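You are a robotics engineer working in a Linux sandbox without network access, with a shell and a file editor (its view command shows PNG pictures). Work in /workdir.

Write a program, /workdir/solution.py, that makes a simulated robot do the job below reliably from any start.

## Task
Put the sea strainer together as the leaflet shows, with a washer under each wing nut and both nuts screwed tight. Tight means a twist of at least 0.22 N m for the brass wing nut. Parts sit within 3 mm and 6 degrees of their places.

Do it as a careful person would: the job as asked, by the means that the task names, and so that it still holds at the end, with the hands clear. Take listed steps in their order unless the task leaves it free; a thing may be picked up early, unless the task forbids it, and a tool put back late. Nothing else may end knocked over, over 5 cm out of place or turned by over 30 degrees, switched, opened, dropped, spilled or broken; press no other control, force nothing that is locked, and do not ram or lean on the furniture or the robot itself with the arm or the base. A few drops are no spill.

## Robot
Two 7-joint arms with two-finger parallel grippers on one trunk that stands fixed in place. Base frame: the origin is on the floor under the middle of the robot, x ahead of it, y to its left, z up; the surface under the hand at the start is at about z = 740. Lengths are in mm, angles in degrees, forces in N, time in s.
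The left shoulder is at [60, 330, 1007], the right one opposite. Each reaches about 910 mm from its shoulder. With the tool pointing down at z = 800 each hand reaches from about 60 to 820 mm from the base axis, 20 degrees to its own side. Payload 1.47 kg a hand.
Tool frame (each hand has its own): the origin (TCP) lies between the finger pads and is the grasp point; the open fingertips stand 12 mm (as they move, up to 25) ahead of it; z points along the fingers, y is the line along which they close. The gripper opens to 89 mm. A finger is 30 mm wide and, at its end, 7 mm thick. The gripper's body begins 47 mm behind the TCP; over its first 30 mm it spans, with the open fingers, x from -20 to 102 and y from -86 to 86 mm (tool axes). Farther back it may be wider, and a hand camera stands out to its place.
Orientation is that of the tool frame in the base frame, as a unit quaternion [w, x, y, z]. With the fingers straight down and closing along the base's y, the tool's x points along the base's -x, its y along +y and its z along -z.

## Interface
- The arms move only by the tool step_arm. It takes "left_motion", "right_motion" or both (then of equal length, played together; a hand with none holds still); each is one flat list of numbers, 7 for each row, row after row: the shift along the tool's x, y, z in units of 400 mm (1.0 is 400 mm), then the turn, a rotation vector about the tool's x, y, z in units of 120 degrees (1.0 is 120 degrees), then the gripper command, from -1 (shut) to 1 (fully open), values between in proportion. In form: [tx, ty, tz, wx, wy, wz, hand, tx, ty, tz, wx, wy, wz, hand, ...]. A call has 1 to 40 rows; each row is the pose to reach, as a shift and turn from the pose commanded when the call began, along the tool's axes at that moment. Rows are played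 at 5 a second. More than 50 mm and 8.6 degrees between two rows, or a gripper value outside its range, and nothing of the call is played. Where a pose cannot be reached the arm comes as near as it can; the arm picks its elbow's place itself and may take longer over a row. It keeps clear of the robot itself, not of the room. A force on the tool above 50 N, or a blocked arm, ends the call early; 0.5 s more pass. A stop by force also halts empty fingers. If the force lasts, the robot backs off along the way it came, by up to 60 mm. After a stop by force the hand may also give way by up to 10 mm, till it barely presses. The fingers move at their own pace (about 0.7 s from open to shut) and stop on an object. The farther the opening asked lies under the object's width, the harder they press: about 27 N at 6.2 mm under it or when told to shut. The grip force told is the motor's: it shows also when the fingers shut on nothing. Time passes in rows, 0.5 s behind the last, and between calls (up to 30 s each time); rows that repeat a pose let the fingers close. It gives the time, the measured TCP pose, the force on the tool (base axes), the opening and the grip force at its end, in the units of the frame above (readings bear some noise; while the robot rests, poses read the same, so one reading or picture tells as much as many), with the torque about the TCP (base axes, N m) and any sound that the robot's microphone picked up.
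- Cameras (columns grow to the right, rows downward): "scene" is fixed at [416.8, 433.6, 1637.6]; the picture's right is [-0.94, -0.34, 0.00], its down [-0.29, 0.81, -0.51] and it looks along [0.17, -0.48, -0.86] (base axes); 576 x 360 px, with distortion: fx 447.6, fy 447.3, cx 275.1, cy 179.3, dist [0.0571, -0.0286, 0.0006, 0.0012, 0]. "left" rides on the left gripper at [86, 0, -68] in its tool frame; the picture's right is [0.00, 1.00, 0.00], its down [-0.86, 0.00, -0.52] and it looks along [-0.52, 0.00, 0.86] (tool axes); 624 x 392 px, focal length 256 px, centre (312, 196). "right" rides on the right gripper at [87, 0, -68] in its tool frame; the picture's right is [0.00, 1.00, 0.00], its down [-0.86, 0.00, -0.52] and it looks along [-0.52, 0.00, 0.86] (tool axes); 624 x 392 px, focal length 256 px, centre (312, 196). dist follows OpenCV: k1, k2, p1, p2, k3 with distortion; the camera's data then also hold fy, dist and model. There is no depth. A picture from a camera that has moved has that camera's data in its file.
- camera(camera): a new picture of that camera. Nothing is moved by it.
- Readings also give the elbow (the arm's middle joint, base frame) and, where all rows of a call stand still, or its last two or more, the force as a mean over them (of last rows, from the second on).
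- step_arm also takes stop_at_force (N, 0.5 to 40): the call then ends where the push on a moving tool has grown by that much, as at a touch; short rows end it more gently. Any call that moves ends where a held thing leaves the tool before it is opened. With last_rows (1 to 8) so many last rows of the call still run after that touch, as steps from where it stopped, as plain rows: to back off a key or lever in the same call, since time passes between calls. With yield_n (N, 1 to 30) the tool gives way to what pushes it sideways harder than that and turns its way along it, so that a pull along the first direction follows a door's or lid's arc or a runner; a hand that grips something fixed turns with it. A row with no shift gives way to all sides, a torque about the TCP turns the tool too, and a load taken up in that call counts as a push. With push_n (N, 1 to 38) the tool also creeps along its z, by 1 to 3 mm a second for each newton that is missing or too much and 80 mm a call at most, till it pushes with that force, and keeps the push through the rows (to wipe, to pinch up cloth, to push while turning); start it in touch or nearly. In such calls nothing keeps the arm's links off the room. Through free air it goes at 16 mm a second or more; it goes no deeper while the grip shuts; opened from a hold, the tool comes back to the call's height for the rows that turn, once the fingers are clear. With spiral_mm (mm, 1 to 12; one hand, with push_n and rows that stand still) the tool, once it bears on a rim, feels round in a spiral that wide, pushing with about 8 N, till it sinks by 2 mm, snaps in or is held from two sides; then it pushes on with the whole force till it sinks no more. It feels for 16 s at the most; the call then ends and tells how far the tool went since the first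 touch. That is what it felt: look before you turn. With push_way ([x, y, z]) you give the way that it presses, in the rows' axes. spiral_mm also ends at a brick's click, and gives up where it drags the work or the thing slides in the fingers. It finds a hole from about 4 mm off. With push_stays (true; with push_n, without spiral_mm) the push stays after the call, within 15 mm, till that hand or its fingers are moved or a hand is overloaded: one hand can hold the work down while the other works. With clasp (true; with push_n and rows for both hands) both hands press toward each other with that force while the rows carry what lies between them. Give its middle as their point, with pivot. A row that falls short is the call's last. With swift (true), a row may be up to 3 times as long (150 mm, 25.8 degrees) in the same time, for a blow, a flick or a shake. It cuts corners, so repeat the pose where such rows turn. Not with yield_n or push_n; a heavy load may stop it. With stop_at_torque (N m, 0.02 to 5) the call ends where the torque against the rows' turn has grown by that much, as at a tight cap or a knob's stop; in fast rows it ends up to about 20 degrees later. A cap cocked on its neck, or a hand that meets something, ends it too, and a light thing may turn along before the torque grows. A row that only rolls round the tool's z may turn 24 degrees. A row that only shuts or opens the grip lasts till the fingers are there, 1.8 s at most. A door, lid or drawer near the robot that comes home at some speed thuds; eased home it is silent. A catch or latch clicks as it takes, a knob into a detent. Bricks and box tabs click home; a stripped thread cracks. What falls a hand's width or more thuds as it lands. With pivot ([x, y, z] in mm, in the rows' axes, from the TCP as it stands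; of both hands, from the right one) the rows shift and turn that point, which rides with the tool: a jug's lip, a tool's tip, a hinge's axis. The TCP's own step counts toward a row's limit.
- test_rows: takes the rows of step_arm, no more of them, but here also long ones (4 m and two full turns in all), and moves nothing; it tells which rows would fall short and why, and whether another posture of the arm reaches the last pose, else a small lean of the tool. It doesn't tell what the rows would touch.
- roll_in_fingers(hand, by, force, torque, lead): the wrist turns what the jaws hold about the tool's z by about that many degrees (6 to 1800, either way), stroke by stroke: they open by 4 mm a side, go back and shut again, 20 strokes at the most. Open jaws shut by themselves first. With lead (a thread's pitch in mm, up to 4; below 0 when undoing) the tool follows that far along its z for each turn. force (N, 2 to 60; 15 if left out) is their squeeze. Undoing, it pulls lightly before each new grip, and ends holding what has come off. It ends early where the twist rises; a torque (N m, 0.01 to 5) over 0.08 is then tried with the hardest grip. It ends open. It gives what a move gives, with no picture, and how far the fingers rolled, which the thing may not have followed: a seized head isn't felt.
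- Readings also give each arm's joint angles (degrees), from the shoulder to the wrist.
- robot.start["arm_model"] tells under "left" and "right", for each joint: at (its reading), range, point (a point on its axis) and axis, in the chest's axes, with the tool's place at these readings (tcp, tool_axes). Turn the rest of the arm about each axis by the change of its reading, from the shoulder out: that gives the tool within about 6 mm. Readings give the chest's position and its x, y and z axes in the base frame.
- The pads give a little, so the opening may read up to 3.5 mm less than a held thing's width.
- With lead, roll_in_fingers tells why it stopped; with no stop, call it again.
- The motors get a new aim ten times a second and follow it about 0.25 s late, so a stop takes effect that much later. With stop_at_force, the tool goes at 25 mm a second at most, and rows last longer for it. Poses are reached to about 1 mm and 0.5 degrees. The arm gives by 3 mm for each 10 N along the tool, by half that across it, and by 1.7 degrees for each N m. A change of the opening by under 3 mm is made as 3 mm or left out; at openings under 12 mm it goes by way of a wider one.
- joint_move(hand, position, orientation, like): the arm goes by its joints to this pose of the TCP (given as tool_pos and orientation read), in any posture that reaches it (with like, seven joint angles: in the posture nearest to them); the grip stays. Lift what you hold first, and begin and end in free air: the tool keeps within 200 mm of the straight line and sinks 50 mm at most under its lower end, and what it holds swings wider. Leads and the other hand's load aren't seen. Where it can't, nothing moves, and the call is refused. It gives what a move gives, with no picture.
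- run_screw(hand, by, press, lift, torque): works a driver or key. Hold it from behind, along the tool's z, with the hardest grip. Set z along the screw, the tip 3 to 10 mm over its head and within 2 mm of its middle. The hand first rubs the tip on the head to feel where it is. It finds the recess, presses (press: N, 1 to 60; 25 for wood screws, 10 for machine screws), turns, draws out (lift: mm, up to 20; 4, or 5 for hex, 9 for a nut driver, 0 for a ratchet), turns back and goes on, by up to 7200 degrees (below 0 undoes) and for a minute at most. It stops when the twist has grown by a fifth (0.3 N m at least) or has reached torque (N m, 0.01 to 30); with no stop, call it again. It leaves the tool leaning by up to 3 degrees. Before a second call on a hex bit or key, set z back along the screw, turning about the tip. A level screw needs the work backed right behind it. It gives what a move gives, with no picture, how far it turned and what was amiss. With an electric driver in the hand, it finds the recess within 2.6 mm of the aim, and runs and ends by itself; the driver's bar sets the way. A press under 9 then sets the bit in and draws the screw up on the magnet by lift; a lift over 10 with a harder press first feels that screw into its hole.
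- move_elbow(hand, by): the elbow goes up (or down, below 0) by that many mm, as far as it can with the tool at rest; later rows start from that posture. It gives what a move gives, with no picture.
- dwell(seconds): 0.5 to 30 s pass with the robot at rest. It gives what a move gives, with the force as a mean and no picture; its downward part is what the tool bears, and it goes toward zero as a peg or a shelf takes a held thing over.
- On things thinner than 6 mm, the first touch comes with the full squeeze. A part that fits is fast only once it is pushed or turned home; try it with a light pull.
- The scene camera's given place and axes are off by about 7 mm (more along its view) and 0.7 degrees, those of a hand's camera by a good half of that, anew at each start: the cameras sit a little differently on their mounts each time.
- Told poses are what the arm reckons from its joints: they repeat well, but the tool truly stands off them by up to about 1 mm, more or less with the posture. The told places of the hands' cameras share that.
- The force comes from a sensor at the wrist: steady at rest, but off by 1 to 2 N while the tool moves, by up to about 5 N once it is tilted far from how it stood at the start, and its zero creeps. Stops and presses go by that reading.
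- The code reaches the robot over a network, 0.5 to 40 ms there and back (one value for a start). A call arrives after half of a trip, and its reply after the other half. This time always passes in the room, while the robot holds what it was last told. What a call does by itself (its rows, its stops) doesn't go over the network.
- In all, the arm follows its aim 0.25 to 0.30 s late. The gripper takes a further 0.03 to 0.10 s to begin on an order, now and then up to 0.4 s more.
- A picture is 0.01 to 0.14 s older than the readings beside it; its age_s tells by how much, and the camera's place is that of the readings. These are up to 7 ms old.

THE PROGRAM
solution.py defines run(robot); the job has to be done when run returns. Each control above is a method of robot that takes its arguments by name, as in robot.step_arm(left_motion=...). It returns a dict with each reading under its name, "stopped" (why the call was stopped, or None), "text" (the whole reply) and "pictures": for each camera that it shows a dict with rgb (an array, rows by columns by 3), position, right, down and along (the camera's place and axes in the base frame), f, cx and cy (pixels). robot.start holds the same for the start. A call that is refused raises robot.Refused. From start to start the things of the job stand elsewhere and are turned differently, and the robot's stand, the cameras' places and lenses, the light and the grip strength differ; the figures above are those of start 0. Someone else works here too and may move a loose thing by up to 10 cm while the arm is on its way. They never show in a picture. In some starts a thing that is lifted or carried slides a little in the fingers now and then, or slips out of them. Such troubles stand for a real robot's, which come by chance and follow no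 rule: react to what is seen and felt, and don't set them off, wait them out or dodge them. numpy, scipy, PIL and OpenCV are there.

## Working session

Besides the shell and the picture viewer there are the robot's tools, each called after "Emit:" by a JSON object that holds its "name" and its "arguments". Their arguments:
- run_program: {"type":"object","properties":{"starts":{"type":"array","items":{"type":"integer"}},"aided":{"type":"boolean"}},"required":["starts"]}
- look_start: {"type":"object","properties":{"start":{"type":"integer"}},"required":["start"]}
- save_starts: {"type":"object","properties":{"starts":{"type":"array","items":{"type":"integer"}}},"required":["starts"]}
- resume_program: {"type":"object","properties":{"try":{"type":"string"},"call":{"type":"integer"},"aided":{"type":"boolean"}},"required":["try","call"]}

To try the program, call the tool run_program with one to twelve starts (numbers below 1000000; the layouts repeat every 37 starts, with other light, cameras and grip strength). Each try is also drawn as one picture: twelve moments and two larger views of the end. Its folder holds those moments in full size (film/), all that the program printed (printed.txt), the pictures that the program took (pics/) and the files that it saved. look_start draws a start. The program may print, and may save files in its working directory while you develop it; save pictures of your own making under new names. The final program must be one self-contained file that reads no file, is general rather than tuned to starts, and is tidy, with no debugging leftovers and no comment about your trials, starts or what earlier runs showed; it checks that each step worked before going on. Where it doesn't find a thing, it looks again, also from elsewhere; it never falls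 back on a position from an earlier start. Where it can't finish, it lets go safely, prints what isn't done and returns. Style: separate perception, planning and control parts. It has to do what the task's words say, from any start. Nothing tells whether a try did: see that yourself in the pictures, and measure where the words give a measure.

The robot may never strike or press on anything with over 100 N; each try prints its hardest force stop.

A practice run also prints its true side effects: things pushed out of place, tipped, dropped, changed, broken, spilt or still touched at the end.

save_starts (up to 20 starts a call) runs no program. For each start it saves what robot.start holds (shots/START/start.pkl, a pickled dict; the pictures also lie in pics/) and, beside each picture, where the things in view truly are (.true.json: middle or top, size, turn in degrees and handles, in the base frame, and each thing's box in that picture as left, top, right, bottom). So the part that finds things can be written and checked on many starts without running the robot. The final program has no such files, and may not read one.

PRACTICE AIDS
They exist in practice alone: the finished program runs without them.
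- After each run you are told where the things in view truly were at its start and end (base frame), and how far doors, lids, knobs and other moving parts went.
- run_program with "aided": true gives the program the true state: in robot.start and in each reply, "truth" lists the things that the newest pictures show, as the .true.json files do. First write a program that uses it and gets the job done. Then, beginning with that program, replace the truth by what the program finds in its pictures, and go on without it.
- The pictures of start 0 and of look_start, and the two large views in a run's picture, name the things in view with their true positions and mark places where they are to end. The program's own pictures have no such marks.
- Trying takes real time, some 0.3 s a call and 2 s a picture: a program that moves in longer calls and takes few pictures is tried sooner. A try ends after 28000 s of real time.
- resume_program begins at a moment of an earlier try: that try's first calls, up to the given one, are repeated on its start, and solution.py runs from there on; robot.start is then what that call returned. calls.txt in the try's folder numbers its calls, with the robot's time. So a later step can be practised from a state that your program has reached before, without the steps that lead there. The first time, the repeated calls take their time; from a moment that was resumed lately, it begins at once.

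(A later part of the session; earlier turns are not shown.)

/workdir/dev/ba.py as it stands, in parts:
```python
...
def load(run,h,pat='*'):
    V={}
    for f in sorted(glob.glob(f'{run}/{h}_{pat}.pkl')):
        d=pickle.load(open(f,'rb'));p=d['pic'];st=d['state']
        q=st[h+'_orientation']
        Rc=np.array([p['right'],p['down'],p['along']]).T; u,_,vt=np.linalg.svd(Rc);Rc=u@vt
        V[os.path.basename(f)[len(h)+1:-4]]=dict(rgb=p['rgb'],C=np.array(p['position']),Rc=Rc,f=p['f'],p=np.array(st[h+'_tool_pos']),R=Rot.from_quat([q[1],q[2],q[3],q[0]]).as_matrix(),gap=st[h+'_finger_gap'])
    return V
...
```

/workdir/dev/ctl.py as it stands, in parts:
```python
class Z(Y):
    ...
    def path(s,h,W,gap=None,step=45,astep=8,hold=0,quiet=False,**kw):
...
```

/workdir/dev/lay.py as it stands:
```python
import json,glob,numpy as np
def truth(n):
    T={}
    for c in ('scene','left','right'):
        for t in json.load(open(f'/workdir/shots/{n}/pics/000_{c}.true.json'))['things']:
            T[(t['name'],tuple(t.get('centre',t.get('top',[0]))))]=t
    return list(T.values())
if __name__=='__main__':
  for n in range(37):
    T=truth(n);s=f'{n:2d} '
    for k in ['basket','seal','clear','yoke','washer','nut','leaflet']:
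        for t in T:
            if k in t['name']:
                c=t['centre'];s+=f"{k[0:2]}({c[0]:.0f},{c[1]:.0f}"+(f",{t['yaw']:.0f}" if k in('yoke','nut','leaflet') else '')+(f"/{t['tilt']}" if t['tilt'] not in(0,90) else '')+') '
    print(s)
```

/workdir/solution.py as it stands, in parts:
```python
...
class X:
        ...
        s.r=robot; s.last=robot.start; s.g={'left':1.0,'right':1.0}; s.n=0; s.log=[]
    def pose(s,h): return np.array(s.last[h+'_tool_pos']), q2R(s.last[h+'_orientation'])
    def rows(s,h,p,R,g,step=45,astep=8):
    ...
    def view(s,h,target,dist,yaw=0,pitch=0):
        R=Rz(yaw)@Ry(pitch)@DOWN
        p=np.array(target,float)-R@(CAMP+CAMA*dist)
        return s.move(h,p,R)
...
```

View /workdir/v/m.png

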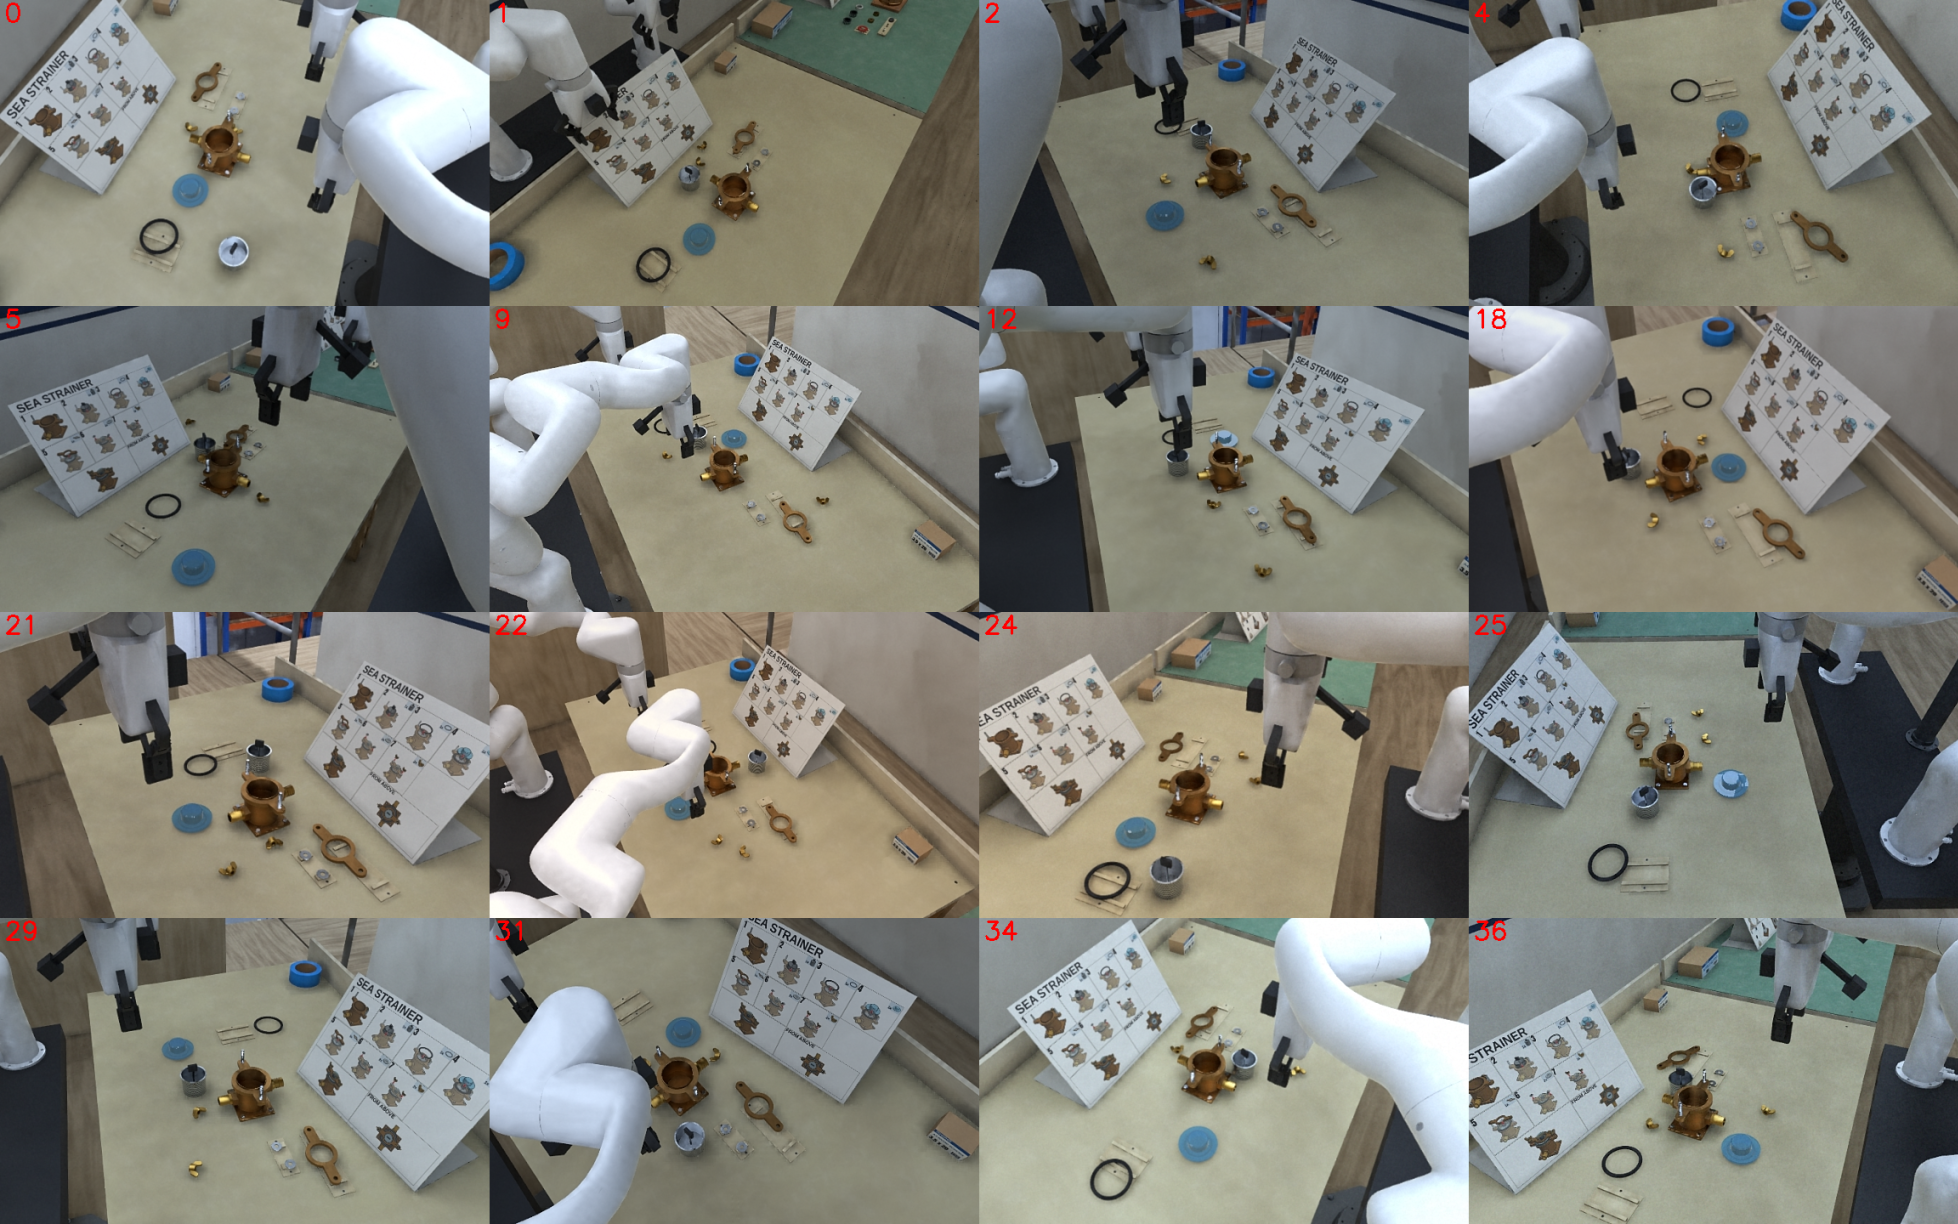

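```bash
mkdir -p /workdir/src; cd /workdir; cat > src/p0_base.py <<'E'
"""Assemble the sea strainer: basket, seal, lid, yoke, two washers and two wing nuts.

Perception fits models of the parts to the pictures, planning picks a hand, a grip and a free way,
control plays the moves, and the job runs the leaflet's steps and checks each of them.
Lengths are in mm, angles in degrees; a pose is a 4 x 4 matrix in the base frame.
"""
import itertools
from collections import namedtuple

import cv2
import numpy as np
from scipy.spatial.transform import Rotation

# ======================================================================================
# Geometry
# ======================================================================================

HANDS = ("left", "right")
TABLE_Z = 740.0
UP = np.array([0.0, 0.0, 1.0])


def pose(rotation=np.eye(3), position=(0, 0, 0)):
    matrix = np.eye(4)
    matrix[:3, :3], matrix[:3, 3] = rotation, position
    return matrix


def shift(x=0.0, y=0.0, z=0.0):
    return pose(position=(x, y, z))


def turn(x=0.0, y=0.0, z=0.0):
    """The turn by a rotation vector."""
    return pose(cv2.Rodrigues(np.radians([x, y, z]))[0])


def turn_about(point, vector):
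    return shift(*point) @ turn(*vector) @ shift(*-np.asarray(point))


def inverse(matrix):
    return pose(matrix[:3, :3].T, -matrix[:3, :3].T @ matrix[:3, 3])


def apply(matrix, points):
    return np.asarray(points) @ matrix[:3, :3].T + matrix[:3, 3]


def rotation_vector(matrix):
    return Rotation.from_matrix(matrix[:3, :3]).as_rotvec(degrees=True)


def norm(vector):
    return np.linalg.norm(vector, axis=-1)


def unit(vector):
    return vector / (norm(vector)[..., None] + 1e-12)


def bearing(vector):
    return float(np.degrees(np.arctan2(vector[1], vector[0])))


def tilt(matrix):
    """The angle between a pose's z axis and the upright."""
    return float(np.degrees(np.arccos(np.clip(matrix[2, 2], -1, 1))))


def wrap(angle, period=360.0):
    return (angle + period / 2) % period - period / 2


def swing(source, target):
    """The rotation vector of the shortest turn from one direction to another."""
    axis = np.cross(source, target)
    return unit(axis) * np.degrees(np.arctan2(norm(axis), np.dot(source, target)))


def ramp(value, low, high):
    return np.clip((value - low) / (high - low), 0, 1)


# ======================================================================================
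# Models of the parts and of the gripper
# ======================================================================================

BRONZE, BRASS, STEEL, BLACK, BLUE, MESH = range(1, 7)

STUD_Y, STUD_TOP, LIP_TOP = 68.0, 117.5, 84.0
THREAD_PITCH = 1.25


class Shape:
    """A rigid thing as a union of convex solids, each given by its corners and its material."""

    def __init__(self, solids):
        self.points = np.vstack([corners for corners, _ in solids])
        self.materials = np.array([material for _, material in solids])
        self.counts = np.array([len(corners) for corners, _ in solids])
        self.starts = np.cumsum(self.counts) - self.counts
        self.middle = (self.points.min(0) + self.points.max(0)) / 2
        self.radius = norm(self.points - self.middle).max()


def circle(radius, sides=32, centre=(0, 0)):
    """A polygon that keeps as close to the circle as it can."""
    angles = np.linspace(0, 2 * np.pi, sides, endpoint=False)
    radius = radius * 3 / (1 + 2 * np.cos(np.pi / sides))
    return radius * np.c_[np.cos(angles), np.sin(angles)] + centre


def rectangle(width, length, corner=0.5):
    rim = circle(corner, 16)
    return rim + np.sign(rim + 1e-9) * (width / 2 - corner, length / 2 - corner)


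def prism(outline, low, high, material, layers=1, place=np.eye(4), top=None):
    top = outline if top is None else top
    rims = [np.c_[outline + (top - outline) * t, np.full(len(outline), low + (high - low) * t)]
            for t in np.linspace(0, 1, layers + 1)]
    return [(apply(place, np.vstack(pair)), material) for pair in zip(rims, rims[1:])]


def ring(outer, inner, low, high, material, sides=32, centre=(0, 0)):
    a, b = circle(outer, sides, centre), circle(inner, sides, centre)
    return [prism(np.array([a[i - 1], a[i], b[i], b[i - 1]]), low, high, material)[0] for i in range(sides)]


def box(x, y, z):
    return [(np.array(list(itertools.product(x, y, z)), float), BLACK)]


def body_shape():
    solids = prism(rectangle(110, 110, 3), 0, 6, BRONZE) + prism(circle(40), 6, 70, BRONZE, 6)
    solids += prism(circle(48, 40), 70, 80, BRONZE) + prism(rectangle(24, 160, 10), 70, 79, BRONZE)
    for side, height in ((1, 49.5), (-1, 29.5)):
        outlet = shift(z=height) @ turn(y=90 * side)
        solids += prism(circle(12, 16), 51, 82, BRONZE, place=outlet) + prism(circle(16.4, 6), 36, 51, BRONZE, place=outlet)
        solids += prism(circle(4, 12, (0, side * STUD_Y)), 79, STUD_TOP, STEEL, 10)
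        for x in (-44, 44):
            solids += prism(circle(6, 6, (x, side * 44)), 6, 10, STEEL)
    return Shape(solids)


def yoke_shape():
    solids = ring(35, 28, 0, 8, BRONZE)
    for side in (1, -1):
        solids += ring(12, 4.8, 0, 8, BRONZE, 16, (0, side * STUD_Y))
        for x, y in (((-12, 12), (29, 63.2)), ((-12, -4.8), (60, STUD_Y)), ((4.8, 12), (60, STUD_Y))):
            solids.append((box(x, np.array(y) * side, (0, 8))[0][0], BRONZE))
    return Shape(solids)


def nut_shape():
    wing = np.array([(7, 2), (15.5, 6), (18.7, 14), (19.3, 17.8), (17.8, 20.5), (14, 22), (10, 19.7), (6.7, 10)])
    solids = ring(9, 3.8, 0, 11, BRASS, 14)
    for side in (1, -1):
        solids += prism(wing * (side, 1), -2, 2, BRASS, place=turn(x=90))
    return Shape(solids)


SHAPES = {
    "body": body_shape(),
    "basket": Shape(prism(circle(30.5), 0, 53, MESH, 5) + prism(circle(33.5), 53, 56, STEEL)
                    + prism(rectangle(8, 27, 1.5), 66, 86, BLACK, 2)),
    "seal": Shape(ring(46, 38, 0, 4.8, BLACK, 36)),
    "lid": Shape(prism(circle(32), 0, 7, BLUE) + prism(circle(46, 40), 7, 13, BLUE) + prism(circle(25), 13, 36, BLUE, 3)),
    "yoke": yoke_shape(),
    "washer": Shape(ring(12, 4.75, 0, 2, STEEL, 18)),
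    "nut": nut_shape(),
}

# The height of each part's foot over the body's foot, once it is in its place.
SEAT_HEIGHT = {"basket": 14.0, "seal": 80.0, "lid": 77.0, "yoke": 91.0, "washer": 99.0, "nut": 101.0}


def tip_reach(gap):
    """How far the fingertips stand ahead of the TCP at an opening."""
    return -29.7 + 55 * np.sqrt(1 - ((gap / 2 - 9) / 55) ** 2)


def finger_boxes(gap):
    """Boxes (x, y and z ranges in the tool frame) round the two fingers and their links."""
    tip, half, boxes = tip_reach(gap), gap / 2, []
    for side in (1, -1):
        boxes.append(((-15, 15), (side * half, side * (half + 7)), (tip - 8, tip)))
        boxes.append(((-15, 15), (side * half, side * (half + 12)), (tip - 38, tip - 8)))
        boxes.append(((-17, 17), (side * half, side * (half + 24)), (tip - 54, tip - 38)))
        boxes.append(((-17, 17), (side * min(half, 10), side * (half + 46)), (-80, tip - 54)))
    return boxes


PALM_BOXES = [((-24, 24), (-50, 50), (-75, -47)), ((-38, 38), (-50, 50), (-170, -75)),
              ((70, 107), (-18, 18), (-97, -58)), ((36, 80), (-10, 10), (-125, -85)),
              ((-57, -33), (-18, 18), (-117, -74))]
E
cat > dev/stats.py <<'E'
import sys,pickle,json,glob; sys.path[:0]=['/workdir/dev','/workdir/src']
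from p0_base import *
from lay import truth
KIND={'strainer basket':'basket','lid seal':'seal','clear lid':'lid','lid yoke':'yoke','steel washer':'washer','brass wing nut':'nut'}
import matplotlib
E
python -c "import matplotlib; print(matplotlib.__version__)"; python -c "
import sys; sys.path.insert(0,'src'); from p0_base import *
print({k:(len(s.counts),len(s.points),s.radius.round()) for k,s in SHAPES.items()})"
```

```text
{'body': (37, 1144, np.float64(97.0)), 'basket': (8, 448, np.float64(53.0)), 'seal': (36, 288, np.float64(46.0)), 'lid': (5, 336, np.float64(47.0)), 'yoke': (70, 560, np.float64(80.0)), 'washer': (18, 144, np.float64(12.0)), 'nut': (16, 144, np.float64(21.0))}Traceback (most recent call last):
  File "<string>", line 1, in <module>
    import matplotlib; print(matplotlib.__version__)
    ^^^^^^^^^^^^^^^^^
ModuleNotFoundError: No module named 'matplotlib'
```

```bash
cd /workdir; python - <<'E'
import re
s=open('src/p0_base.py').read()
old=s[s.index('def body_shape'):s.index('def yoke_shape')]
new='''def body_shape():
    solids = prism(rectangle(110, 110, 3), 0, 6, BRONZE) + prism(circle(40), 6, 67, BRONZE, 6)
    solids += ring(48, 35, 70, 80, BRONZE) + ring(37, 35, 80, LIP_TOP, BRONZE, 24)
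    for side, height in ((1, 49.5), (-1, 29.5)):
        outlet = shift(z=height) @ turn(y=90 * side)
        solids += prism(circle(12, 16), 51, 82, BRONZE, place=outlet)
        solids += prism(circle(16.4, 6), 36, 51, BRONZE, place=outlet)
        solids += prism(rectangle(24, 44, 10) + (0, side * 58), 70, 79, BRONZE)
        solids += prism(circle(4, 12, (0, side * STUD_Y)), 79, STUD_TOP, STEEL, 10)
        for x in (-44, 44):
            solids += prism(circle(6, 6, (x, side * 44)), 6, 10, STEEL)
    return Shape(solids)


'''
open('src/p0_base.py','w').write(s.replace(old,new))
E
cat > dev/stats.py <<'E'
import sys,pickle,json,glob; sys.path[:0]=['/workdir/dev','/workdir/src']
from p0_base import *
from lay import truth
KIND={'strainer basket':'basket','lid seal':'seal','clear lid':'lid','lid yoke':'yoke','steel washer':'washer','brass wing nut':'nut'}
def tpose(t):
    k=KIND[t['name']];s=SHAPES[k]
    R=turn(z=t['yaw']-(90 if k=='yoke' else 0))
    if k=='basket': R=turn(z=t['yaw']+90)
    if k=='nut': R=R@turn(x=t['tilt'])
    return k,shift(*t['centre'])@R@shift(*-s.middle)
def mask(C,R,f,sh,P,shape):
    Q=(apply(P,sh.points)-C)@R;uv=Q[:,:2]/Q[:,2:]*f+(311.5,195.5);m=np.zeros(shape,np.uint8)
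    for a,n,mt in sorted(zip(sh.starts,sh.counts,sh.materials),key=lambda q:sh.points[q[0],2]): cv2.fillConvexPoly(m,cv2.convexHull(np.round(uv[a:a+n]*16).astype(np.int32)),int(mt),shift=4)
    return m
if __name__=='__main__':
  D={};TB=[]
  for n in range(37):
    s=pickle.load(open(f'shots/{n}/start.pkl','rb'))
    for h in HANDS:
        p=s['pictures'][h];rgb=p['rgb'];R=np.array([p['right'],p['down'],p['along']]).T;C=p['position']
        L=np.log(cv2.GaussianBlur(rgb.astype(np.float32),(0,0),.8)+8);F=np.dstack([L[...,0]-L[...,1],L[...,2]-L[...,1],L[...,1]])
        v,u=np.mgrid[:392,:624];d=np.dstack([(u-311.5)/256,(v-195.5)/256,np.ones_like(u)])@R.T;P=C+d*((740-C[2])/d[...,2])[...,None]
        z=(P[...,0]>400)&(P[...,0]<780)&(abs(P[...,1])<400)&(v<240)
        if n==1: z=(P[...,0]>500)&(P[...,0]<900)&(abs(P[...,1])<400)&(rgb[...,1]>60)
        t0=np.median(F[z],0);TB.append([n,*t0,*np.median(abs(F[z]-t0),0)*1.5,(rgb[z].max(1)>250).mean()])
        D.setdefault('table',[]).append((F[z]-t0)[::50])
        for t in truth(n):
            if t['name'] not in KIND: continue
            k,T=tpose(t);m=mask(C,R,256.1,SHAPES[k],T,(392,624));m[240:]=0
            if m.any():
                ys,xs=np.nonzero(m);best=None
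                dist=np.linalg.norm((F-t0)*[1,1,.3],axis=2).clip(0,.4)
                _,dy,dx=max((dist[(ys+dy).clip(0,391),(xs+dx).clip(0,623)].mean(),dy,dx) for dy in range(-6,7) for dx in range(-6,7))
                m=np.roll(m,(dy,dx),(0,1))
                for mt in np.unique(m[m>0]):
                    e=cv2.erode((m==mt).astype(np.uint8),np.ones((2,2) if k in('nut','washer','seal') else (3,3)))>0
                    D.setdefault(k+str(mt),[]).append(F[e]-t0)
  np.set_printoptions(precision=2,suppress=True,linewidth=200)
  print(np.percentile(np.array(TB)[:,1:],[0,10,50,90,100],axis=0))
  ims=[]
  for k,v in D.items():
    v=np.vstack(v);print(k,len(v),np.percentile(v,[5,25,50,75,95],axis=0).T.tolist().__repr__() and np.percentile(v,[5,25,50,75,95],axis=0).T.ravel())
    row=[]
    for (i,j,rj) in((0,1,(-1.6,.8)),(2,1,(-1.6,.8))):
        H=np.histogram2d(v[:,j],v[:,i],bins=120,range=[rj,(-1.2,1.2) if i==0 else(-2.4,1.2)])[0];H=(255*(H/H.max())**.4).astype(np.uint8);H=cv2.cvtColor(cv2.resize(H,None,fx=2,fy=2),cv2.COLOR_GRAY2BGR)
        H[160,:]=(0,0,255);H[:,120 if i==0 else 160]=(0,0,255);H[::20,::20]=(0,255,0);row.append(cv2.putText(H,k,(3,12),0,.5,(0,255,255)))
    ims.append(np.vstack(row))
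  cv2.imwrite('v/m.png',np.hstack(ims[:9])[:,:])
E
python dev/stats.py
```

```text
[[-0.13 -0.23  4.8   0.    0.01  0.01  0.  ]
 [-0.03 -0.19  4.87  0.01  0.01  0.04  0.  ]
 [ 0.01 -0.15  4.97  0.01  0.01  0.06  0.  ]
 [ 0.05 -0.11  5.15  0.01  0.01  0.08  0.  ]
 [ 0.08 -0.02  5.56  0.01  0.02  0.09  0.68]]
table 82336 [-0.02 -0.01 -0.    0.    0.22 -0.3  -0.01 -0.    0.01  0.05 -0.79 -0.05  0.    0.03  0.08]
basket3 61234 [-0.15 -0.13 -0.12 -0.11 -0.05  0.14  0.25  0.27  0.28  0.3  -1.13 -0.69 -0.3  -0.06  0.18]
basket4 9630 [-0.15 -0.12 -0.09 -0.07 -0.01  0.04  0.2   0.24  0.27  0.29 -1.63 -1.41 -1.16 -0.84 -0.13]
basket6 27694 [-0.07 -0.03 -0.02 -0.01 -0.    0.01  0.03  0.05  0.06  0.18 -0.76 -0.62 -0.54 -0.48 -0.35]
seal4 32950 [-0.07 -0.03 -0.02 -0.    0.01  0.01  0.03  0.05  0.1   0.19 -1.58 -1.32 -1.   -0.59 -0.13]
lid5 77800 [-0.47 -0.43 -0.41 -0.35 -0.18  0.21  0.3   0.34  0.35  0.4  -0.45 -0.31 -0.25 -0.22 -0.15]
washer3 11728 [-0.07 -0.06 -0.04 -0.02  0.    0.03  0.08  0.12  0.16  0.2  -0.65 -0.42 -0.3  -0.19 -0.04]
nut2 25687 [ 0.05  0.11  0.15  0.18  0.24 -0.65 -0.46 -0.38 -0.28 -0.09 -1.06 -0.69 -0.46 -0.21  0.14]
yoke1 6645 [ 0.11  0.2   0.23  0.24  0.28 -0.46 -0.34 -0.29 -0.24 -0.11 -1.03 -0.82 -0.7  -0.53 -0.25]
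```

View /workdir/v/m.png

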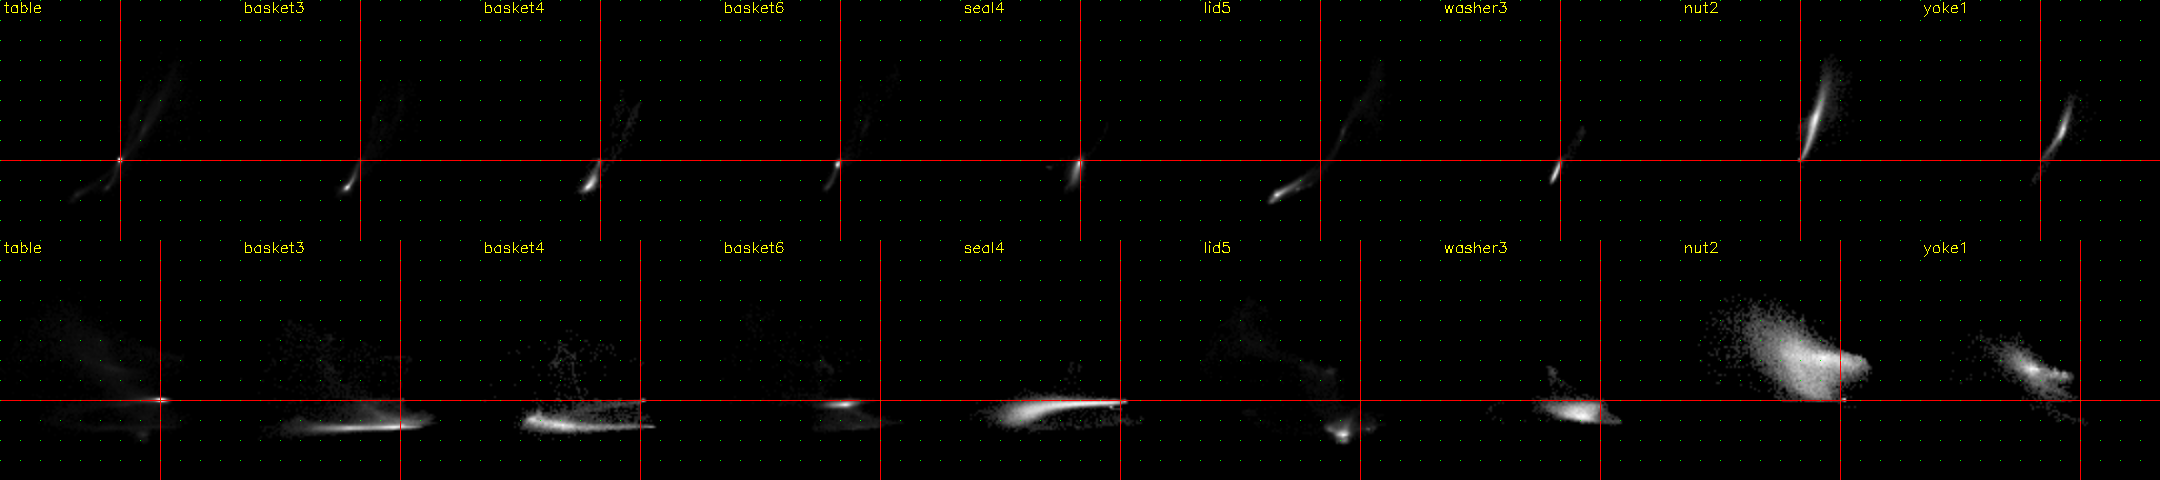

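```bash
cd /workdir; cat > src/p1_see.py <<'E'


# ======================================================================================
# Perception: pictures, and models fitted to them
# ======================================================================================

BENCH = ((250.0, 1050.0), (-650.0, 650.0))
HIDDEN = 255

Match = namedtuple("Match", "points pixels normals weights seen support fill")
Fit = namedtuple("Fit", "pose score seen")


def on_bench(points):
    (near, far), (right, left) = BENCH
    return (points[..., 0] > near) & (points[..., 0] < far) & (points[..., 1] > right) & (points[..., 1] < left)


def grow(mask, radius):
    disc = cv2.getStructuringElement(cv2.MORPH_ELLIPSE, (2 * radius + 1,) * 2)
    return cv2.dilate(mask.view(np.uint8) if mask.dtype == bool else mask, disc).astype(mask.dtype)


def sample(image, pixels):
    return cv2.remap(image, pixels.astype(np.float32), None, cv2.INTER_LINEAR, borderMode=cv2.BORDER_REPLICATE)


def look_up(image, pixels, outside):
    column, row = np.round(pixels[..., 0]).astype(int), np.round(pixels[..., 1]).astype(int)
    inside = (column >= 0) & (column < image.shape[1]) & (row >= 0) & (row < image.shape[0])
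    return np.where(inside, image[row * inside, column * inside], outside)


def fill_hull(image, pixels, value):
    corners = np.round(np.clip(pixels, -1e4, 1e4) * 16).astype(np.int32)
    cv2.fillConvexPoly(image, cv2.convexHull(corners), value, shift=4)


class Camera:
    """What is learnt about a hand's camera: how it truly sits, and how it sees the bench top."""

    def __init__(self):
        self.correction = np.eye(4)
        self.calibrated = False
        self.table_colour = None


class View:
    """One picture, with a map for each material of how much each pixel looks like it."""

    def __init__(self, picture, camera, tool, gap):
        self.camera, self.tool = camera, tool
        self.rgb = picture["rgb"].astype(np.float32)
        self.size = np.array(self.rgb.shape[1::-1])
        self.focal, self.centre = picture["f"], np.array([picture["cx"], picture["cy"]]) - 0.5
        axes = Rotation.from_matrix(np.array([picture["right"], picture["down"], picture["along"]]).T)
        self.told = pose(axes.as_matrix(), picture["position"])
        self.fingers = self._finger_mask(gap)
        self._classify()

    @property
    def place(self):
        return self.told @ self.camera.correction

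    def project(self, points, place=None):
        local = apply(inverse(self.place if place is None else place), points)
        return local[..., :2] / np.maximum(local[..., 2:], 5.0) * self.focal + self.centre

    def scale(self, point):
        """Pixels to a millimetre at a point."""
        return self.focal / max(apply(inverse(self.place), point)[2], 5.0)

    def meet_level(self, pixels, height):
        """Where the rays through pixels come down to a height."""
        place = self.place
        rays = (pixels - self.centre) / self.focal @ place[:3, :2].T + place[:3, 2]
        return place[:3, 3] + rays * ((height - place[2, 3]) / np.minimum(rays[..., 2], -1e-3))[..., None]

    def _finger_mask(self, gap):
        mask = np.zeros(self.rgb.shape[:2], np.uint8)
        for ranges in finger_boxes(gap) + PALM_BOXES[:1]:
            fill_hull(mask, self.project(apply(self.tool, list(itertools.product(*ranges)))), 1)
        return grow(mask > 0, 3 if self.camera.calibrated else 11)

    def _classify(self):
        red, green, blue = cv2.split(np.log(cv2.GaussianBlur(self.rgb, (0, 0), 0.8) + 8))
        colour = cv2.merge([red - green, blue - green, green])
        colour -= self._table_colours(colour)
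        warmth = 0.45 * colour[..., 0] - 0.89 * colour[..., 1]
        blueness = -colour[..., 0] - 0.45 * colour[..., 1]
        darkness = -colour[..., 2]
        warm, blue = ramp(warmth, 0.06, 0.2), ramp(blueness, 0.04, 0.14) * ramp(-warmth, 0.05, 0.15)
        steel = ramp(-warmth, 0.025, 0.1) * (1 - ramp(blueness, 0.1, 0.2))
        self.likeness = {BRONZE: warm, BRASS: warm, BLUE: blue, STEEL: steel,
                         BLACK: ramp(darkness, 0.5, 0.95) * (1 - warm),
                         MESH: np.maximum(ramp(darkness, 0.2, 0.45) * (1 - warm) * (1 - blue), steel)}
        self.table = (np.hypot(warmth, blueness) < 0.08) & (darkness < 0.8)
        self.pale = (warmth < -0.08) & (darkness < 0.9)

    def _table_colours(self, colour):
        """The colour that the bare bench top would have at each pixel."""
        coarse = colour[2::4, 2::4]
        pixels = np.dstack(np.meshgrid(np.arange(2, self.size[0], 4), np.arange(2, self.size[1], 4)))
        usable = on_bench(self.meet_level(pixels, TABLE_Z)) & ~self.fingers[2::4, 2::4] & (coarse[..., 2] > 3.8)
        tint = self.camera.table_colour
        if tint is None:
            counts = np.histogram2d(*coarse[usable][:, :2].T, 50, [(-0.5, 0.5)] * 2)[0]
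            counts = cv2.GaussianBlur(counts, (0, 0), 0.8)
            peaks = np.argwhere((counts == grow(counts, 2)) & (counts > 0.3 * counts.max())) * 0.02 - 0.49
            tint = max(peaks, key=lambda peak: peak[0] - 2 * peak[1])
        for radius in (0.1, 0.06, 0.05):
            near = usable & (norm(coarse[..., :2] - tint) < radius)
            if near.sum() > 300:
                tint = np.median(coarse[near][:, :2], axis=0)
        self.camera.table_colour = tint
        level = np.median(coarse[near][:, 2]) if near.any() else np.median(coarse[..., 2])
        weight = (near & (coarse[..., 2] > level - 0.35)).astype(np.float32)
        total = cv2.GaussianBlur(coarse * weight[..., None], (0, 0), 7) + 0.01 * np.float32([*tint, level])
        local = total / (cv2.GaussianBlur(weight, (0, 0), 7)[..., None] + 0.01)
        return cv2.resize(local, tuple(self.size), interpolation=cv2.INTER_LINEAR)


def paint(view, models, corner=(0, 0), size=None, zoom=1.0):
    """Draws (kind, pose) models as the view would see them: 8 * (index + 1) + material at each pixel."""
    size = view.size if size is None else size
    solids = []
    for index, (kind, place) in enumerate(models):
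        shape = SHAPES[kind]
        points = apply(place, shape.points)
        pixels = (view.project(points) - corner) * zoom
        shown = ((np.maximum.reduceat(pixels, shape.starts) > 0).all(1)
                 & (np.minimum.reduceat(pixels, shape.starts) < size).all(1))
        heights = np.add.reduceat(points[:, 2], shape.starts) / shape.counts
        solids += [(heights[i], 8 * (index + 1) + int(shape.materials[i]), pixels[start:start + shape.counts[i]])
                   for i, start in zip(np.flatnonzero(shown), shape.starts[shown])]
    image = np.zeros((size[1], size[0]), np.uint8)
    for _, label, pixels in sorted(solids, key=lambda solid: solid[0]):
        fill_hull(image, pixels, label)
    return image


def outline(view, kind, place):
    """Points round each solid's outline: in the model's frame, in the picture, their normals and materials."""
    shape = SHAPES[kind]
    pixels = view.project(apply(place, shape.points)).clip(-2000, 2000).astype(np.float32)
    hulls = [start + cv2.convexHull(pixels[start:start + count], returnPoints=False)[:, 0]
             for start, count in zip(shape.starts, shape.counts)]
    first, second = np.concatenate(hulls), np.concatenate([np.roll(hull, -1) for hull in hulls])
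    materials = np.repeat(shape.materials, [len(hull) for hull in hulls])
    lengths = norm(pixels[second] - pixels[first])
    ends = np.cumsum(lengths)
    marks = np.arange(0.5, ends[-1], np.clip(np.ptp(pixels, axis=0).max() / 50, 1.0, 3.0))
    side = np.searchsorted(ends, marks)
    share = ((ends[side] - marks) / lengths[side])[:, None]
    points = shape.points[first[side]] * share + shape.points[second[side]] * (1 - share)
    along = unit(pixels[second] - pixels[first])[side]
    return points, view.project(apply(place, points)), np.c_[along[:, 1], -along[:, 0]], materials[side]


def find_edges(view, pixels, normals, materials, reach):
    """For each outline point, the offset to the likeliest edge within reach, and that edge's strength."""
    offsets = np.arange(-reach - 2.5, reach + 2.6, 0.5)
    lines = pixels[:, None] + normals[:, None] * offsets[:, None]
    across = np.c_[-normals[:, 1], normals[:, 0]][:, None]
    colours = sum(sample(view.rgb, lines + across * side) for side in (-0.8, 0, 0.8)) / 3
    step = colours[:, 6:-2] - colours[:, 2:-6]
    contrast = norm(step) + 2.5 * norm(step - step.mean(2, keepdims=True))
    contrast *= 100 / (colours[:, 4:-4].mean((1, 2))[:, None] + 25)
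    likeness = np.zeros(lines.shape[:2], np.float32)
    for material in np.unique(materials):
        likeness[materials == material] = sample(view.likeness[material], lines[materials == material])
    strength = contrast * (0.15 + 0.85 * ramp(likeness[:, :-8] - likeness[:, 8:], -0.05, 0.35))
    offsets = offsets[4:-4]
    before, at, after = contrast[:, :-2], contrast[:, 1:-1], contrast[:, 2:]
    strength = strength[:, 1:-1] * (at >= before) * (at >= after)
    best = np.argmax(np.sqrt(strength) * np.exp(-0.5 * (offsets[1:-1] / reach) ** 2), axis=1)
    before, at, after, strength = (values[np.arange(len(best)), best] for values in (before, at, after, strength))
    return offsets[best + 1] + 0.25 * np.clip((before - after) / (before - 2 * at + after - 1e-6), -1, 1), strength


def match(view, kind, place, others, reach):
    """Pairs the visible outline of a model with edges in the picture; None where too little of it shows."""
    if (apply(inverse(view.place), place[:3, 3])[2]) < 30:
        return None
    points, pixels, normals, materials = outline(view, kind, place)
    corner, far = np.maximum(pixels.min(0) - 5, 0), np.minimum(pixels.max(0) + 5, view.size - 1)
    if (far - corner < 8).any():
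        return None
    zoom = np.clip(330 / (far - corner).max(), 1.5, 4.0)
    size = np.ceil((far - corner) * zoom).astype(int)
    labels = paint(view, [(kind, place)] + others, corner, size, zoom)
    to_view = np.array([[1 / zoom, 0, corner[0]], [0, 1 / zoom, corner[1]]])

    def window(image):
        return cv2.warpAffine(image, to_view, tuple(size), flags=cv2.WARP_INVERSE_MAP | cv2.INTER_LINEAR)

    labels[window(view.fingers.view(np.uint8)) > 0] = HIDDEN
    inner, outer, beyond = (look_up(labels, (pixels + normals * offset - corner) * zoom, HIDDEN)
                            for offset in (-0.7, 1.0, 2.0))
    clear = (inner == 8 + materials) & (pixels > 3).all(1) & (pixels < view.size - 4).all(1)
    for label in (outer, beyond):
        clear &= (label != HIDDEN) & (label % 8 != materials)
    if clear.sum() < 12:
        return None
    areas = {material: labels == 8 + material for material in np.unique(materials)}
    area = sum(mask.sum() for mask in areas.values())
    fill = sum(window(view.likeness[material])[mask].sum() for material, mask in areas.items()) / area
    low = pixels.min(0)
    whole = paint(view, [(kind, place)], low, np.full(2, 100), 98 / np.ptp(pixels, axis=0).max())
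    seen = area / zoom ** 2 / (np.count_nonzero(whole) * (np.ptp(pixels, axis=0).max() / 98) ** 2)
    points, pixels, normals = points[clear], pixels[clear], normals[clear]
    offsets, strength = find_edges(view, pixels, normals, materials[clear], reach)
    weights = ramp(strength, 4, 25)
    tolerance = 0.7 + 0.45 * view.scale(place[:3, 3])
    support = np.mean(ramp(strength, 4, 12) * np.exp(-0.5 * (offsets / tolerance) ** 2))
    return Match(points, pixels + normals * offsets[:, None], normals, weights, min(seen, 1.0), support, fill)


def misses(view, found, place, camera_place=None):
    return ((view.project(apply(place, found.points), camera_place) - found.pixels) * found.normals).sum(1)


def robust_step(residuals, values, spreads, weights, width):
    """One linearised step of a robust least-squares fit whose values are expected near zero."""
    base = residuals(values)
    slopes = np.array([(residuals(values + 0.01 * axis) - base) / 0.01 for axis in np.eye(len(values))]).T
    prior, change = 2.0 / np.asarray(spreads, float) ** 2, np.zeros(len(values))
    for _ in range(5):
        left = base + slopes @ change
        trust = weights / (1 + (left / width) ** 2)
        change -= np.linalg.solve(slopes.T @ (slopes * trust[:, None]) + np.diag(prior),
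                                  slopes.T @ (trust * left) + prior * (values + change))
    return values + change


def score_of(found):
    return found.support * ramp(found.fill, 0.15, 0.6)


def fit(views, kind, guess, spreads, others, reach=5.0, axes=np.eye(4)):
    """Fits a model's pose to views; spreads tell how far it may shift and turn along the given axes."""
    frame = pose(axes[:3, :3], apply(guess, SHAPES[kind].middle))
    local = inverse(frame) @ guess

    def placed(values):
        return frame @ shift(*values[:3]) @ turn(*values[3:]) @ local

    values = np.zeros(6)
    for width in np.geomspace(max(reach, 2.0), 2.0, 2 + int(np.sqrt(3 * reach))):
        pairs = [(view, match(view, kind, placed(values), others, width)) for view in views]
        pairs = [(view, found) for view, found in pairs if found]
        if not pairs:
            return Fit(guess, 0.0, 0.0)
        values = robust_step(lambda trial: np.concatenate([misses(view, found, placed(trial)) for view, found in pairs]),
                             values, spreads, np.concatenate([found.weights for _, found in pairs]), width / 2.5)
    finals = [found for found in (match(view, kind, placed(values), others, 2.5) for view in views) if found]
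    if not finals:
        return Fit(guess, 0.0, 0.0)
    seen = [found.seen for found in finals]
    return Fit(placed(values), np.average([score_of(found) for found in finals], weights=seen), max(seen))


def calibrate(views, body, others):
    """Finds how a camera truly sits on its hand, from views of the body; returns the body's pose."""
    camera = views[0].camera
    body = pose(body[:3, :3], (*body[:2, 3], TABLE_Z))

    def placed(values):
        return shift(*values[6:9]) @ body @ turn(z=values[9]), shift(*values[:3]) @ turn(*values[3:6])

    starts = [fit([view], "body", body, (8, 8, 4, 1, 1, 3), others, 12.0) for view in views]
    pairs = [(view, match(view, "body", start.pose, others, 2.0)) for view, start in zip(views, starts)]
    values = np.zeros(10)
    for width in (6.0, 3.0, 2.0, 2.0):
        pairs = [(view, found) for view, found in pairs if found and found.support > 0.3]
        if len(pairs) < 2:
            return None

        def residuals(trial):
            place, correction = placed(trial)
            return np.concatenate([misses(view, found, place, view.told @ correction) for view, found in pairs])

        values = robust_step(residuals, values, (1.5, 1.5, 1.5, 0.2, 0.2, 0.2, 10, 10, 0.15, 5),
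                             np.concatenate([found.weights for _, found in pairs]), width / 2.5)
        place, camera.correction = placed(values)
        pairs = [(view, match(view, "body", place, others, 3.0)) for view, _ in pairs]
    camera.calibrated = True
    return place


def lying(kind, attitude):
    """The pose of a part at rest on the level z = 0 in an attitude, with its middle over the origin."""
    points = apply(attitude, SHAPES[kind].points)
    return shift(*-apply(attitude, SHAPES[kind].middle)[:2], -points[:, 2].min()) @ attitude


def resting_poses(kind, attitudes, period):
    return [turn(z=yaw) @ lying(kind, attitude) for attitude in attitudes for yaw in np.arange(0, period, 12.0)]


RESTING = {
    "body": resting_poses("body", [turn()], 360),
    "yoke": resting_poses("yoke", [turn()], 180),
    "lid": resting_poses("lid", [turn(), turn(x=180)], 1) + resting_poses("lid", [turn(x=132)], 360),
    "basket": resting_poses("basket", [turn()], 180) + resting_poses("basket", [turn(x=87), turn(x=87) @ turn(z=90)], 360),
    "seal": resting_poses("seal", [turn()], 1),
    "nut": resting_poses("nut", [turn(x=tip) @ turn(z=roll) for tip, roll in
                                 ((90, 0), (90, 21), (90, -21), (121, 0))], 360)
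    + resting_poses("nut", [turn(), turn(x=180)], 180),
    "washer": resting_poses("washer", [turn()], 1),
}
MAIN_MATERIAL = {"body": BRONZE, "yoke": BRONZE, "lid": BLUE, "basket": MESH, "seal": BLACK, "nut": BRASS,
                 "washer": STEEL}
LOOSE_SPREADS = {"body": (10, 10, 2, 0.3, 0.3, 10), "yoke": (10, 10, 4, 4, 4, 10), "lid": (10, 10, 2, 2, 2, 0.01),
                 "basket": (10, 10, 1, 1, 1, 25), "seal": (10, 10, 4, 4, 4, 0.01), "nut": (6, 6, 1, 5, 5, 10),
                 "washer": (6, 6, 2, 1.5, 1.5, 0.01)}


def patches(view, kind, covered, height):
    """The places of patches of a part's colour and about its size that no known thing accounts for."""
    radius = SHAPES[kind].radius
    mask = (view.likeness[MAIN_MATERIAL[kind]] > 0.5) & ~covered
    if kind == "basket":
        mask = (view.likeness[STEEL] > 0.8) & ~covered
    count, _, stats, _ = cv2.connectedComponentsWithStats(grow(mask, 1).view(np.uint8))
    for left, top, width, depth, area in stats[1:]:
        point = view.meet_level(np.array([left + width / 2, top + depth / 2]), height)
        span = 2 * radius * view.scale(point)
        if on_bench(point) and span > 11 and 0.35 * span < max(width, depth) < 2.2 * span and area > 0.05 * span ** 2:
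            yield point


def best_resting_poses(view, kind, covered, point, level):
    """The resting poses near a point whose silhouettes cover the most of the part's colour."""
    shape = SHAPES[kind]
    zoom = 20 / (shape.radius * view.scale(point))
    corner = view.project(point) - 48 / zoom
    evidence = np.where(covered, 0, 2 * view.likeness[MAIN_MATERIAL[kind]] - 1).astype(np.float32)
    evidence = cv2.warpAffine(evidence, np.array([[zoom, 0, -corner[0] * zoom], [0, zoom, -corner[1] * zoom]]), (97, 97))
    ranked = []
    for resting in RESTING[kind]:
        place = shift(*point[:2], level) @ resting
        stencil = paint(view, [(kind, place)], corner + 16 / zoom, (65, 65), zoom) > 0
        _, cover, _, at = cv2.minMaxLoc(cv2.matchTemplate(evidence, stencil.astype(np.float32), cv2.TM_CCORR))
        moved = view.meet_level(view.project(point) + (np.array(at) - 16) / zoom, point[2]) - point
        if cover > 0.1 * stencil.sum():
            ranked.append((cover, shift(*moved) @ place))
    ranked.sort(key=lambda entry: -entry[0])
    chosen = []
    for _, place in ranked:
        if all(norm(rotation_vector(inverse(place) @ other)) > 19 for other in chosen):
            chosen.append(place)
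        if len(chosen) == {"nut": 5, "basket": 4}.get(kind, 2):
            break
    return chosen


def search(view, kind, others, level=TABLE_Z):
    """All fits of a part that may be resting on a level in this view, the best first."""
    covered = view.fingers | grow(paint(view, others) > 0, 2 if view.camera.calibrated else 5)
    height = level + (55.0 if kind == "basket" else apply(RESTING[kind][0], SHAPES[kind].middle)[2])
    fits = []
    for point in patches(view, kind, covered, height):
        reach = np.clip(0.12 * SHAPES[kind].radius * view.scale(point), 3, 8)
        tries = [fit([view], kind, guess, LOOSE_SPREADS[kind], others, reach)
                 for guess in best_resting_poses(view, kind, covered, point, level)]
        fits += sorted(tries, key=lambda found: -found.score * found.seen ** 0.25)[:1]
    return sorted(fits, key=lambda found: -found.score)
E
cat > build.py <<'E'
import glob,sys
s=''.join(open(f).read() for f in sorted(glob.glob('/workdir/src/p*.py')))
open('/workdir/dev/sol.py','w').write(s)
for f in sys.argv[1:]:
    if f!='final': s+='\n\n'+open(f).read()
if sys.argv[1:]: open('/workdir/solution.py','w').write(s)
E
cat > dev/ut.py <<'E'
import sys,pickle,json,glob,time,os; sys.path[:0]=['/workdir/dev']
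from sol import *
np.set_printoptions(precision=1,suppress=True,linewidth=200)
KIND={'strainer basket':'basket','lid seal':'seal','clear lid':'lid','lid yoke':'yoke','steel washer':'washer','brass wing nut':'nut'}
def toolpose(st,h):
    q=st[h+'_orientation'];return pose(Rotation.from_quat([q[1],q[2],q[3],q[0]]).as_matrix(),st[h+'_tool_pos'])
def draw(view,models,scale=1.5,txt=None):
    im=cv2.resize(view.rgb[...,::-1].astype(np.uint8),None,fx=scale,fy=scale,interpolation=cv2.INTER_CUBIC)
    lab=paint(view,models,(-.5+.5/scale,)*2,np.array(im.shape[1::-1]),scale)
    e=(lab!=np.roll(lab,1,0))|(lab!=np.roll(lab,1,1));im[e]=(0,0,255)
    f=cv2.resize(view.fingers.astype(np.uint8),im.shape[1::-1]);im[(f!=np.roll(f,1,0))|(f!=np.roll(f,1,1))]=(0,255,0)
    if txt: cv2.putText(im,txt,(4,16),0,.55,(255,0,255),2)
    return im
def sheet(ims,cols,out='/workdir/v/m.png'):
    ims=list(ims)
    while len(ims)%cols: ims.append(ims[0]*0)
    cv2.imwrite(out,np.vstack([np.hstack(ims[i:i+cols]) for i in range(0,len(ims),cols)]))
def mid(k,P): return apply(P,SHAPES[k].middle)
E
cat > dev/t1.py <<'E'
from ut import *
from lay import truth
ims=[]
for n in map(int,sys.argv[1:]):
    s=pickle.load(open(f'shots/{n}/start.pkl','rb'));T=truth(n)
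    for h in HANDS:
        t0=time.time();v=View(s['pictures'][h],Camera(),toolpose(s,h),s[h+'_finger_gap']);M=[];o=f'{n} {h[0]} '
        for k,c in(('body',1),('yoke',1),('lid',1),('basket',1),('seal',1),('nut',2),('washer',2)):
            for i,f in enumerate(search(v,k,M)):
                p=mid(k,f.pose);e=min([norm(p[:2]-t['centre'][:2]) for t in T if KIND.get(t['name'])==k] or [0])
                if f.score>.25 or e<20: o+=f" {k[:2]}{'' if e<20 else '!!'} {f.score:.2f}/{f.seen:.1f}"
                if i<c and f.score>.45 and f.seen>.3: M.append((k,f.pose))
        print(o,'t%.1f'%(time.time()-t0));ims.append(draw(v,M,1,f'{n}{h}'))
sheet(ims[:12],3)
E
python build.py; python dev/t1.py 0 1 5 21 25 34
```

```text
0 l  bo 0.72/0.7 yo 0.89/0.5 li 0.96/1.0 ba 0.75/1.0 nu 0.85/1.0 nu!! 0.49/1.0 t0.7
0 r  bo 0.68/0.9 yo 0.89/0.9 li 0.97/0.6 li!! 0.68/0.4 ba 0.83/1.0 nu 0.84/1.0 nu!! 0.63/0.5 wa 0.89/1.0 wa 0.85/1.0 t1.0
1 l  bo 0.66/0.8 yo 0.79/0.9 ba 0.93/0.7 se 0.88/1.0 nu 0.84/1.0 nu 0.83/1.0 nu!! 0.36/1.0 t0.9
1 r  bo 0.45/0.4 yo 0.78/0.9 yo!! 0.36/0.9 li 0.87/1.0 li!! 0.70/0.6 ba 0.91/1.0 se 0.89/0.9 nu 0.87/1.0 nu 0.77/1.0 wa 0.94/0.4 wa 0.82/1.0 t0.9
5 l  bo 0.76/0.8 yo 0.86/0.5 li 0.97/1.0 ba!! 0.50/0.4 nu 0.86/1.0 nu!! 0.46/1.0 t0.7
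5 r  bo 0.75/0.9 yo 0.86/0.9 li 0.83/1.0 nu 0.89/1.0 nu 0.80/1.0 t0.5
21 l  bo 0.37/0.7 yo!! 0.35/0.9 li 0.99/1.0 ba 0.76/1.0 ba!! 0.26/0.8 nu 0.89/0.9 nu 0.88/1.0 nu!! 0.74/1.0 nu!! 0.49/1.0 t1.1
21 r  bo 0.38/0.6 yo 0.86/0.9 yo!! 0.57/0.2 yo!! 0.43/1.0 li 0.98/1.0 ba!! 0.27/0.9 se 0.86/1.0 nu 0.91/1.0 nu 0.86/1.0 nu!! 0.56/1.0 t1.1
25 l  bo 0.74/0.9 li 0.99/1.0 li!! 0.56/0.6 ba 0.73/1.0 ba!! 0.40/0.7 nu 0.92/1.0 nu 0.90/1.0 nu!! 0.88/0.5 nu!! 0.51/1.0 nu!! 0.48/1.0 wa 0.92/1.0 wa 0.91/1.0 t1.2
25 r  bo 0.55/0.5 yo 0.86/0.9 li 0.96/1.0 nu 0.93/1.0 nu 0.86/1.0 nu!! 0.69/1.0 nu!! 0.50/1.0 wa 0.92/1.0 wa 0.89/1.0 wa!! 0.34/1.0 t1.3
34 l  bo 0.73/0.9 li 0.98/1.0 li!! 0.48/0.6 ba 0.70/1.0 nu!! 0.90/0.6 nu 0.83/1.0 nu 0.70/1.0 nu!! 0.45/1.0 nu!! 0.43/1.0 wa 0.87/1.0 t0.9
34 r  bo 0.52/0.4 yo 0.87/0.9 li 0.80/1.0 ba 0.71/1.0 nu 0.94/1.0 nu 0.88/1.0 nu!! 0.67/1.0 nu!! 0.50/1.0 t1.4
```

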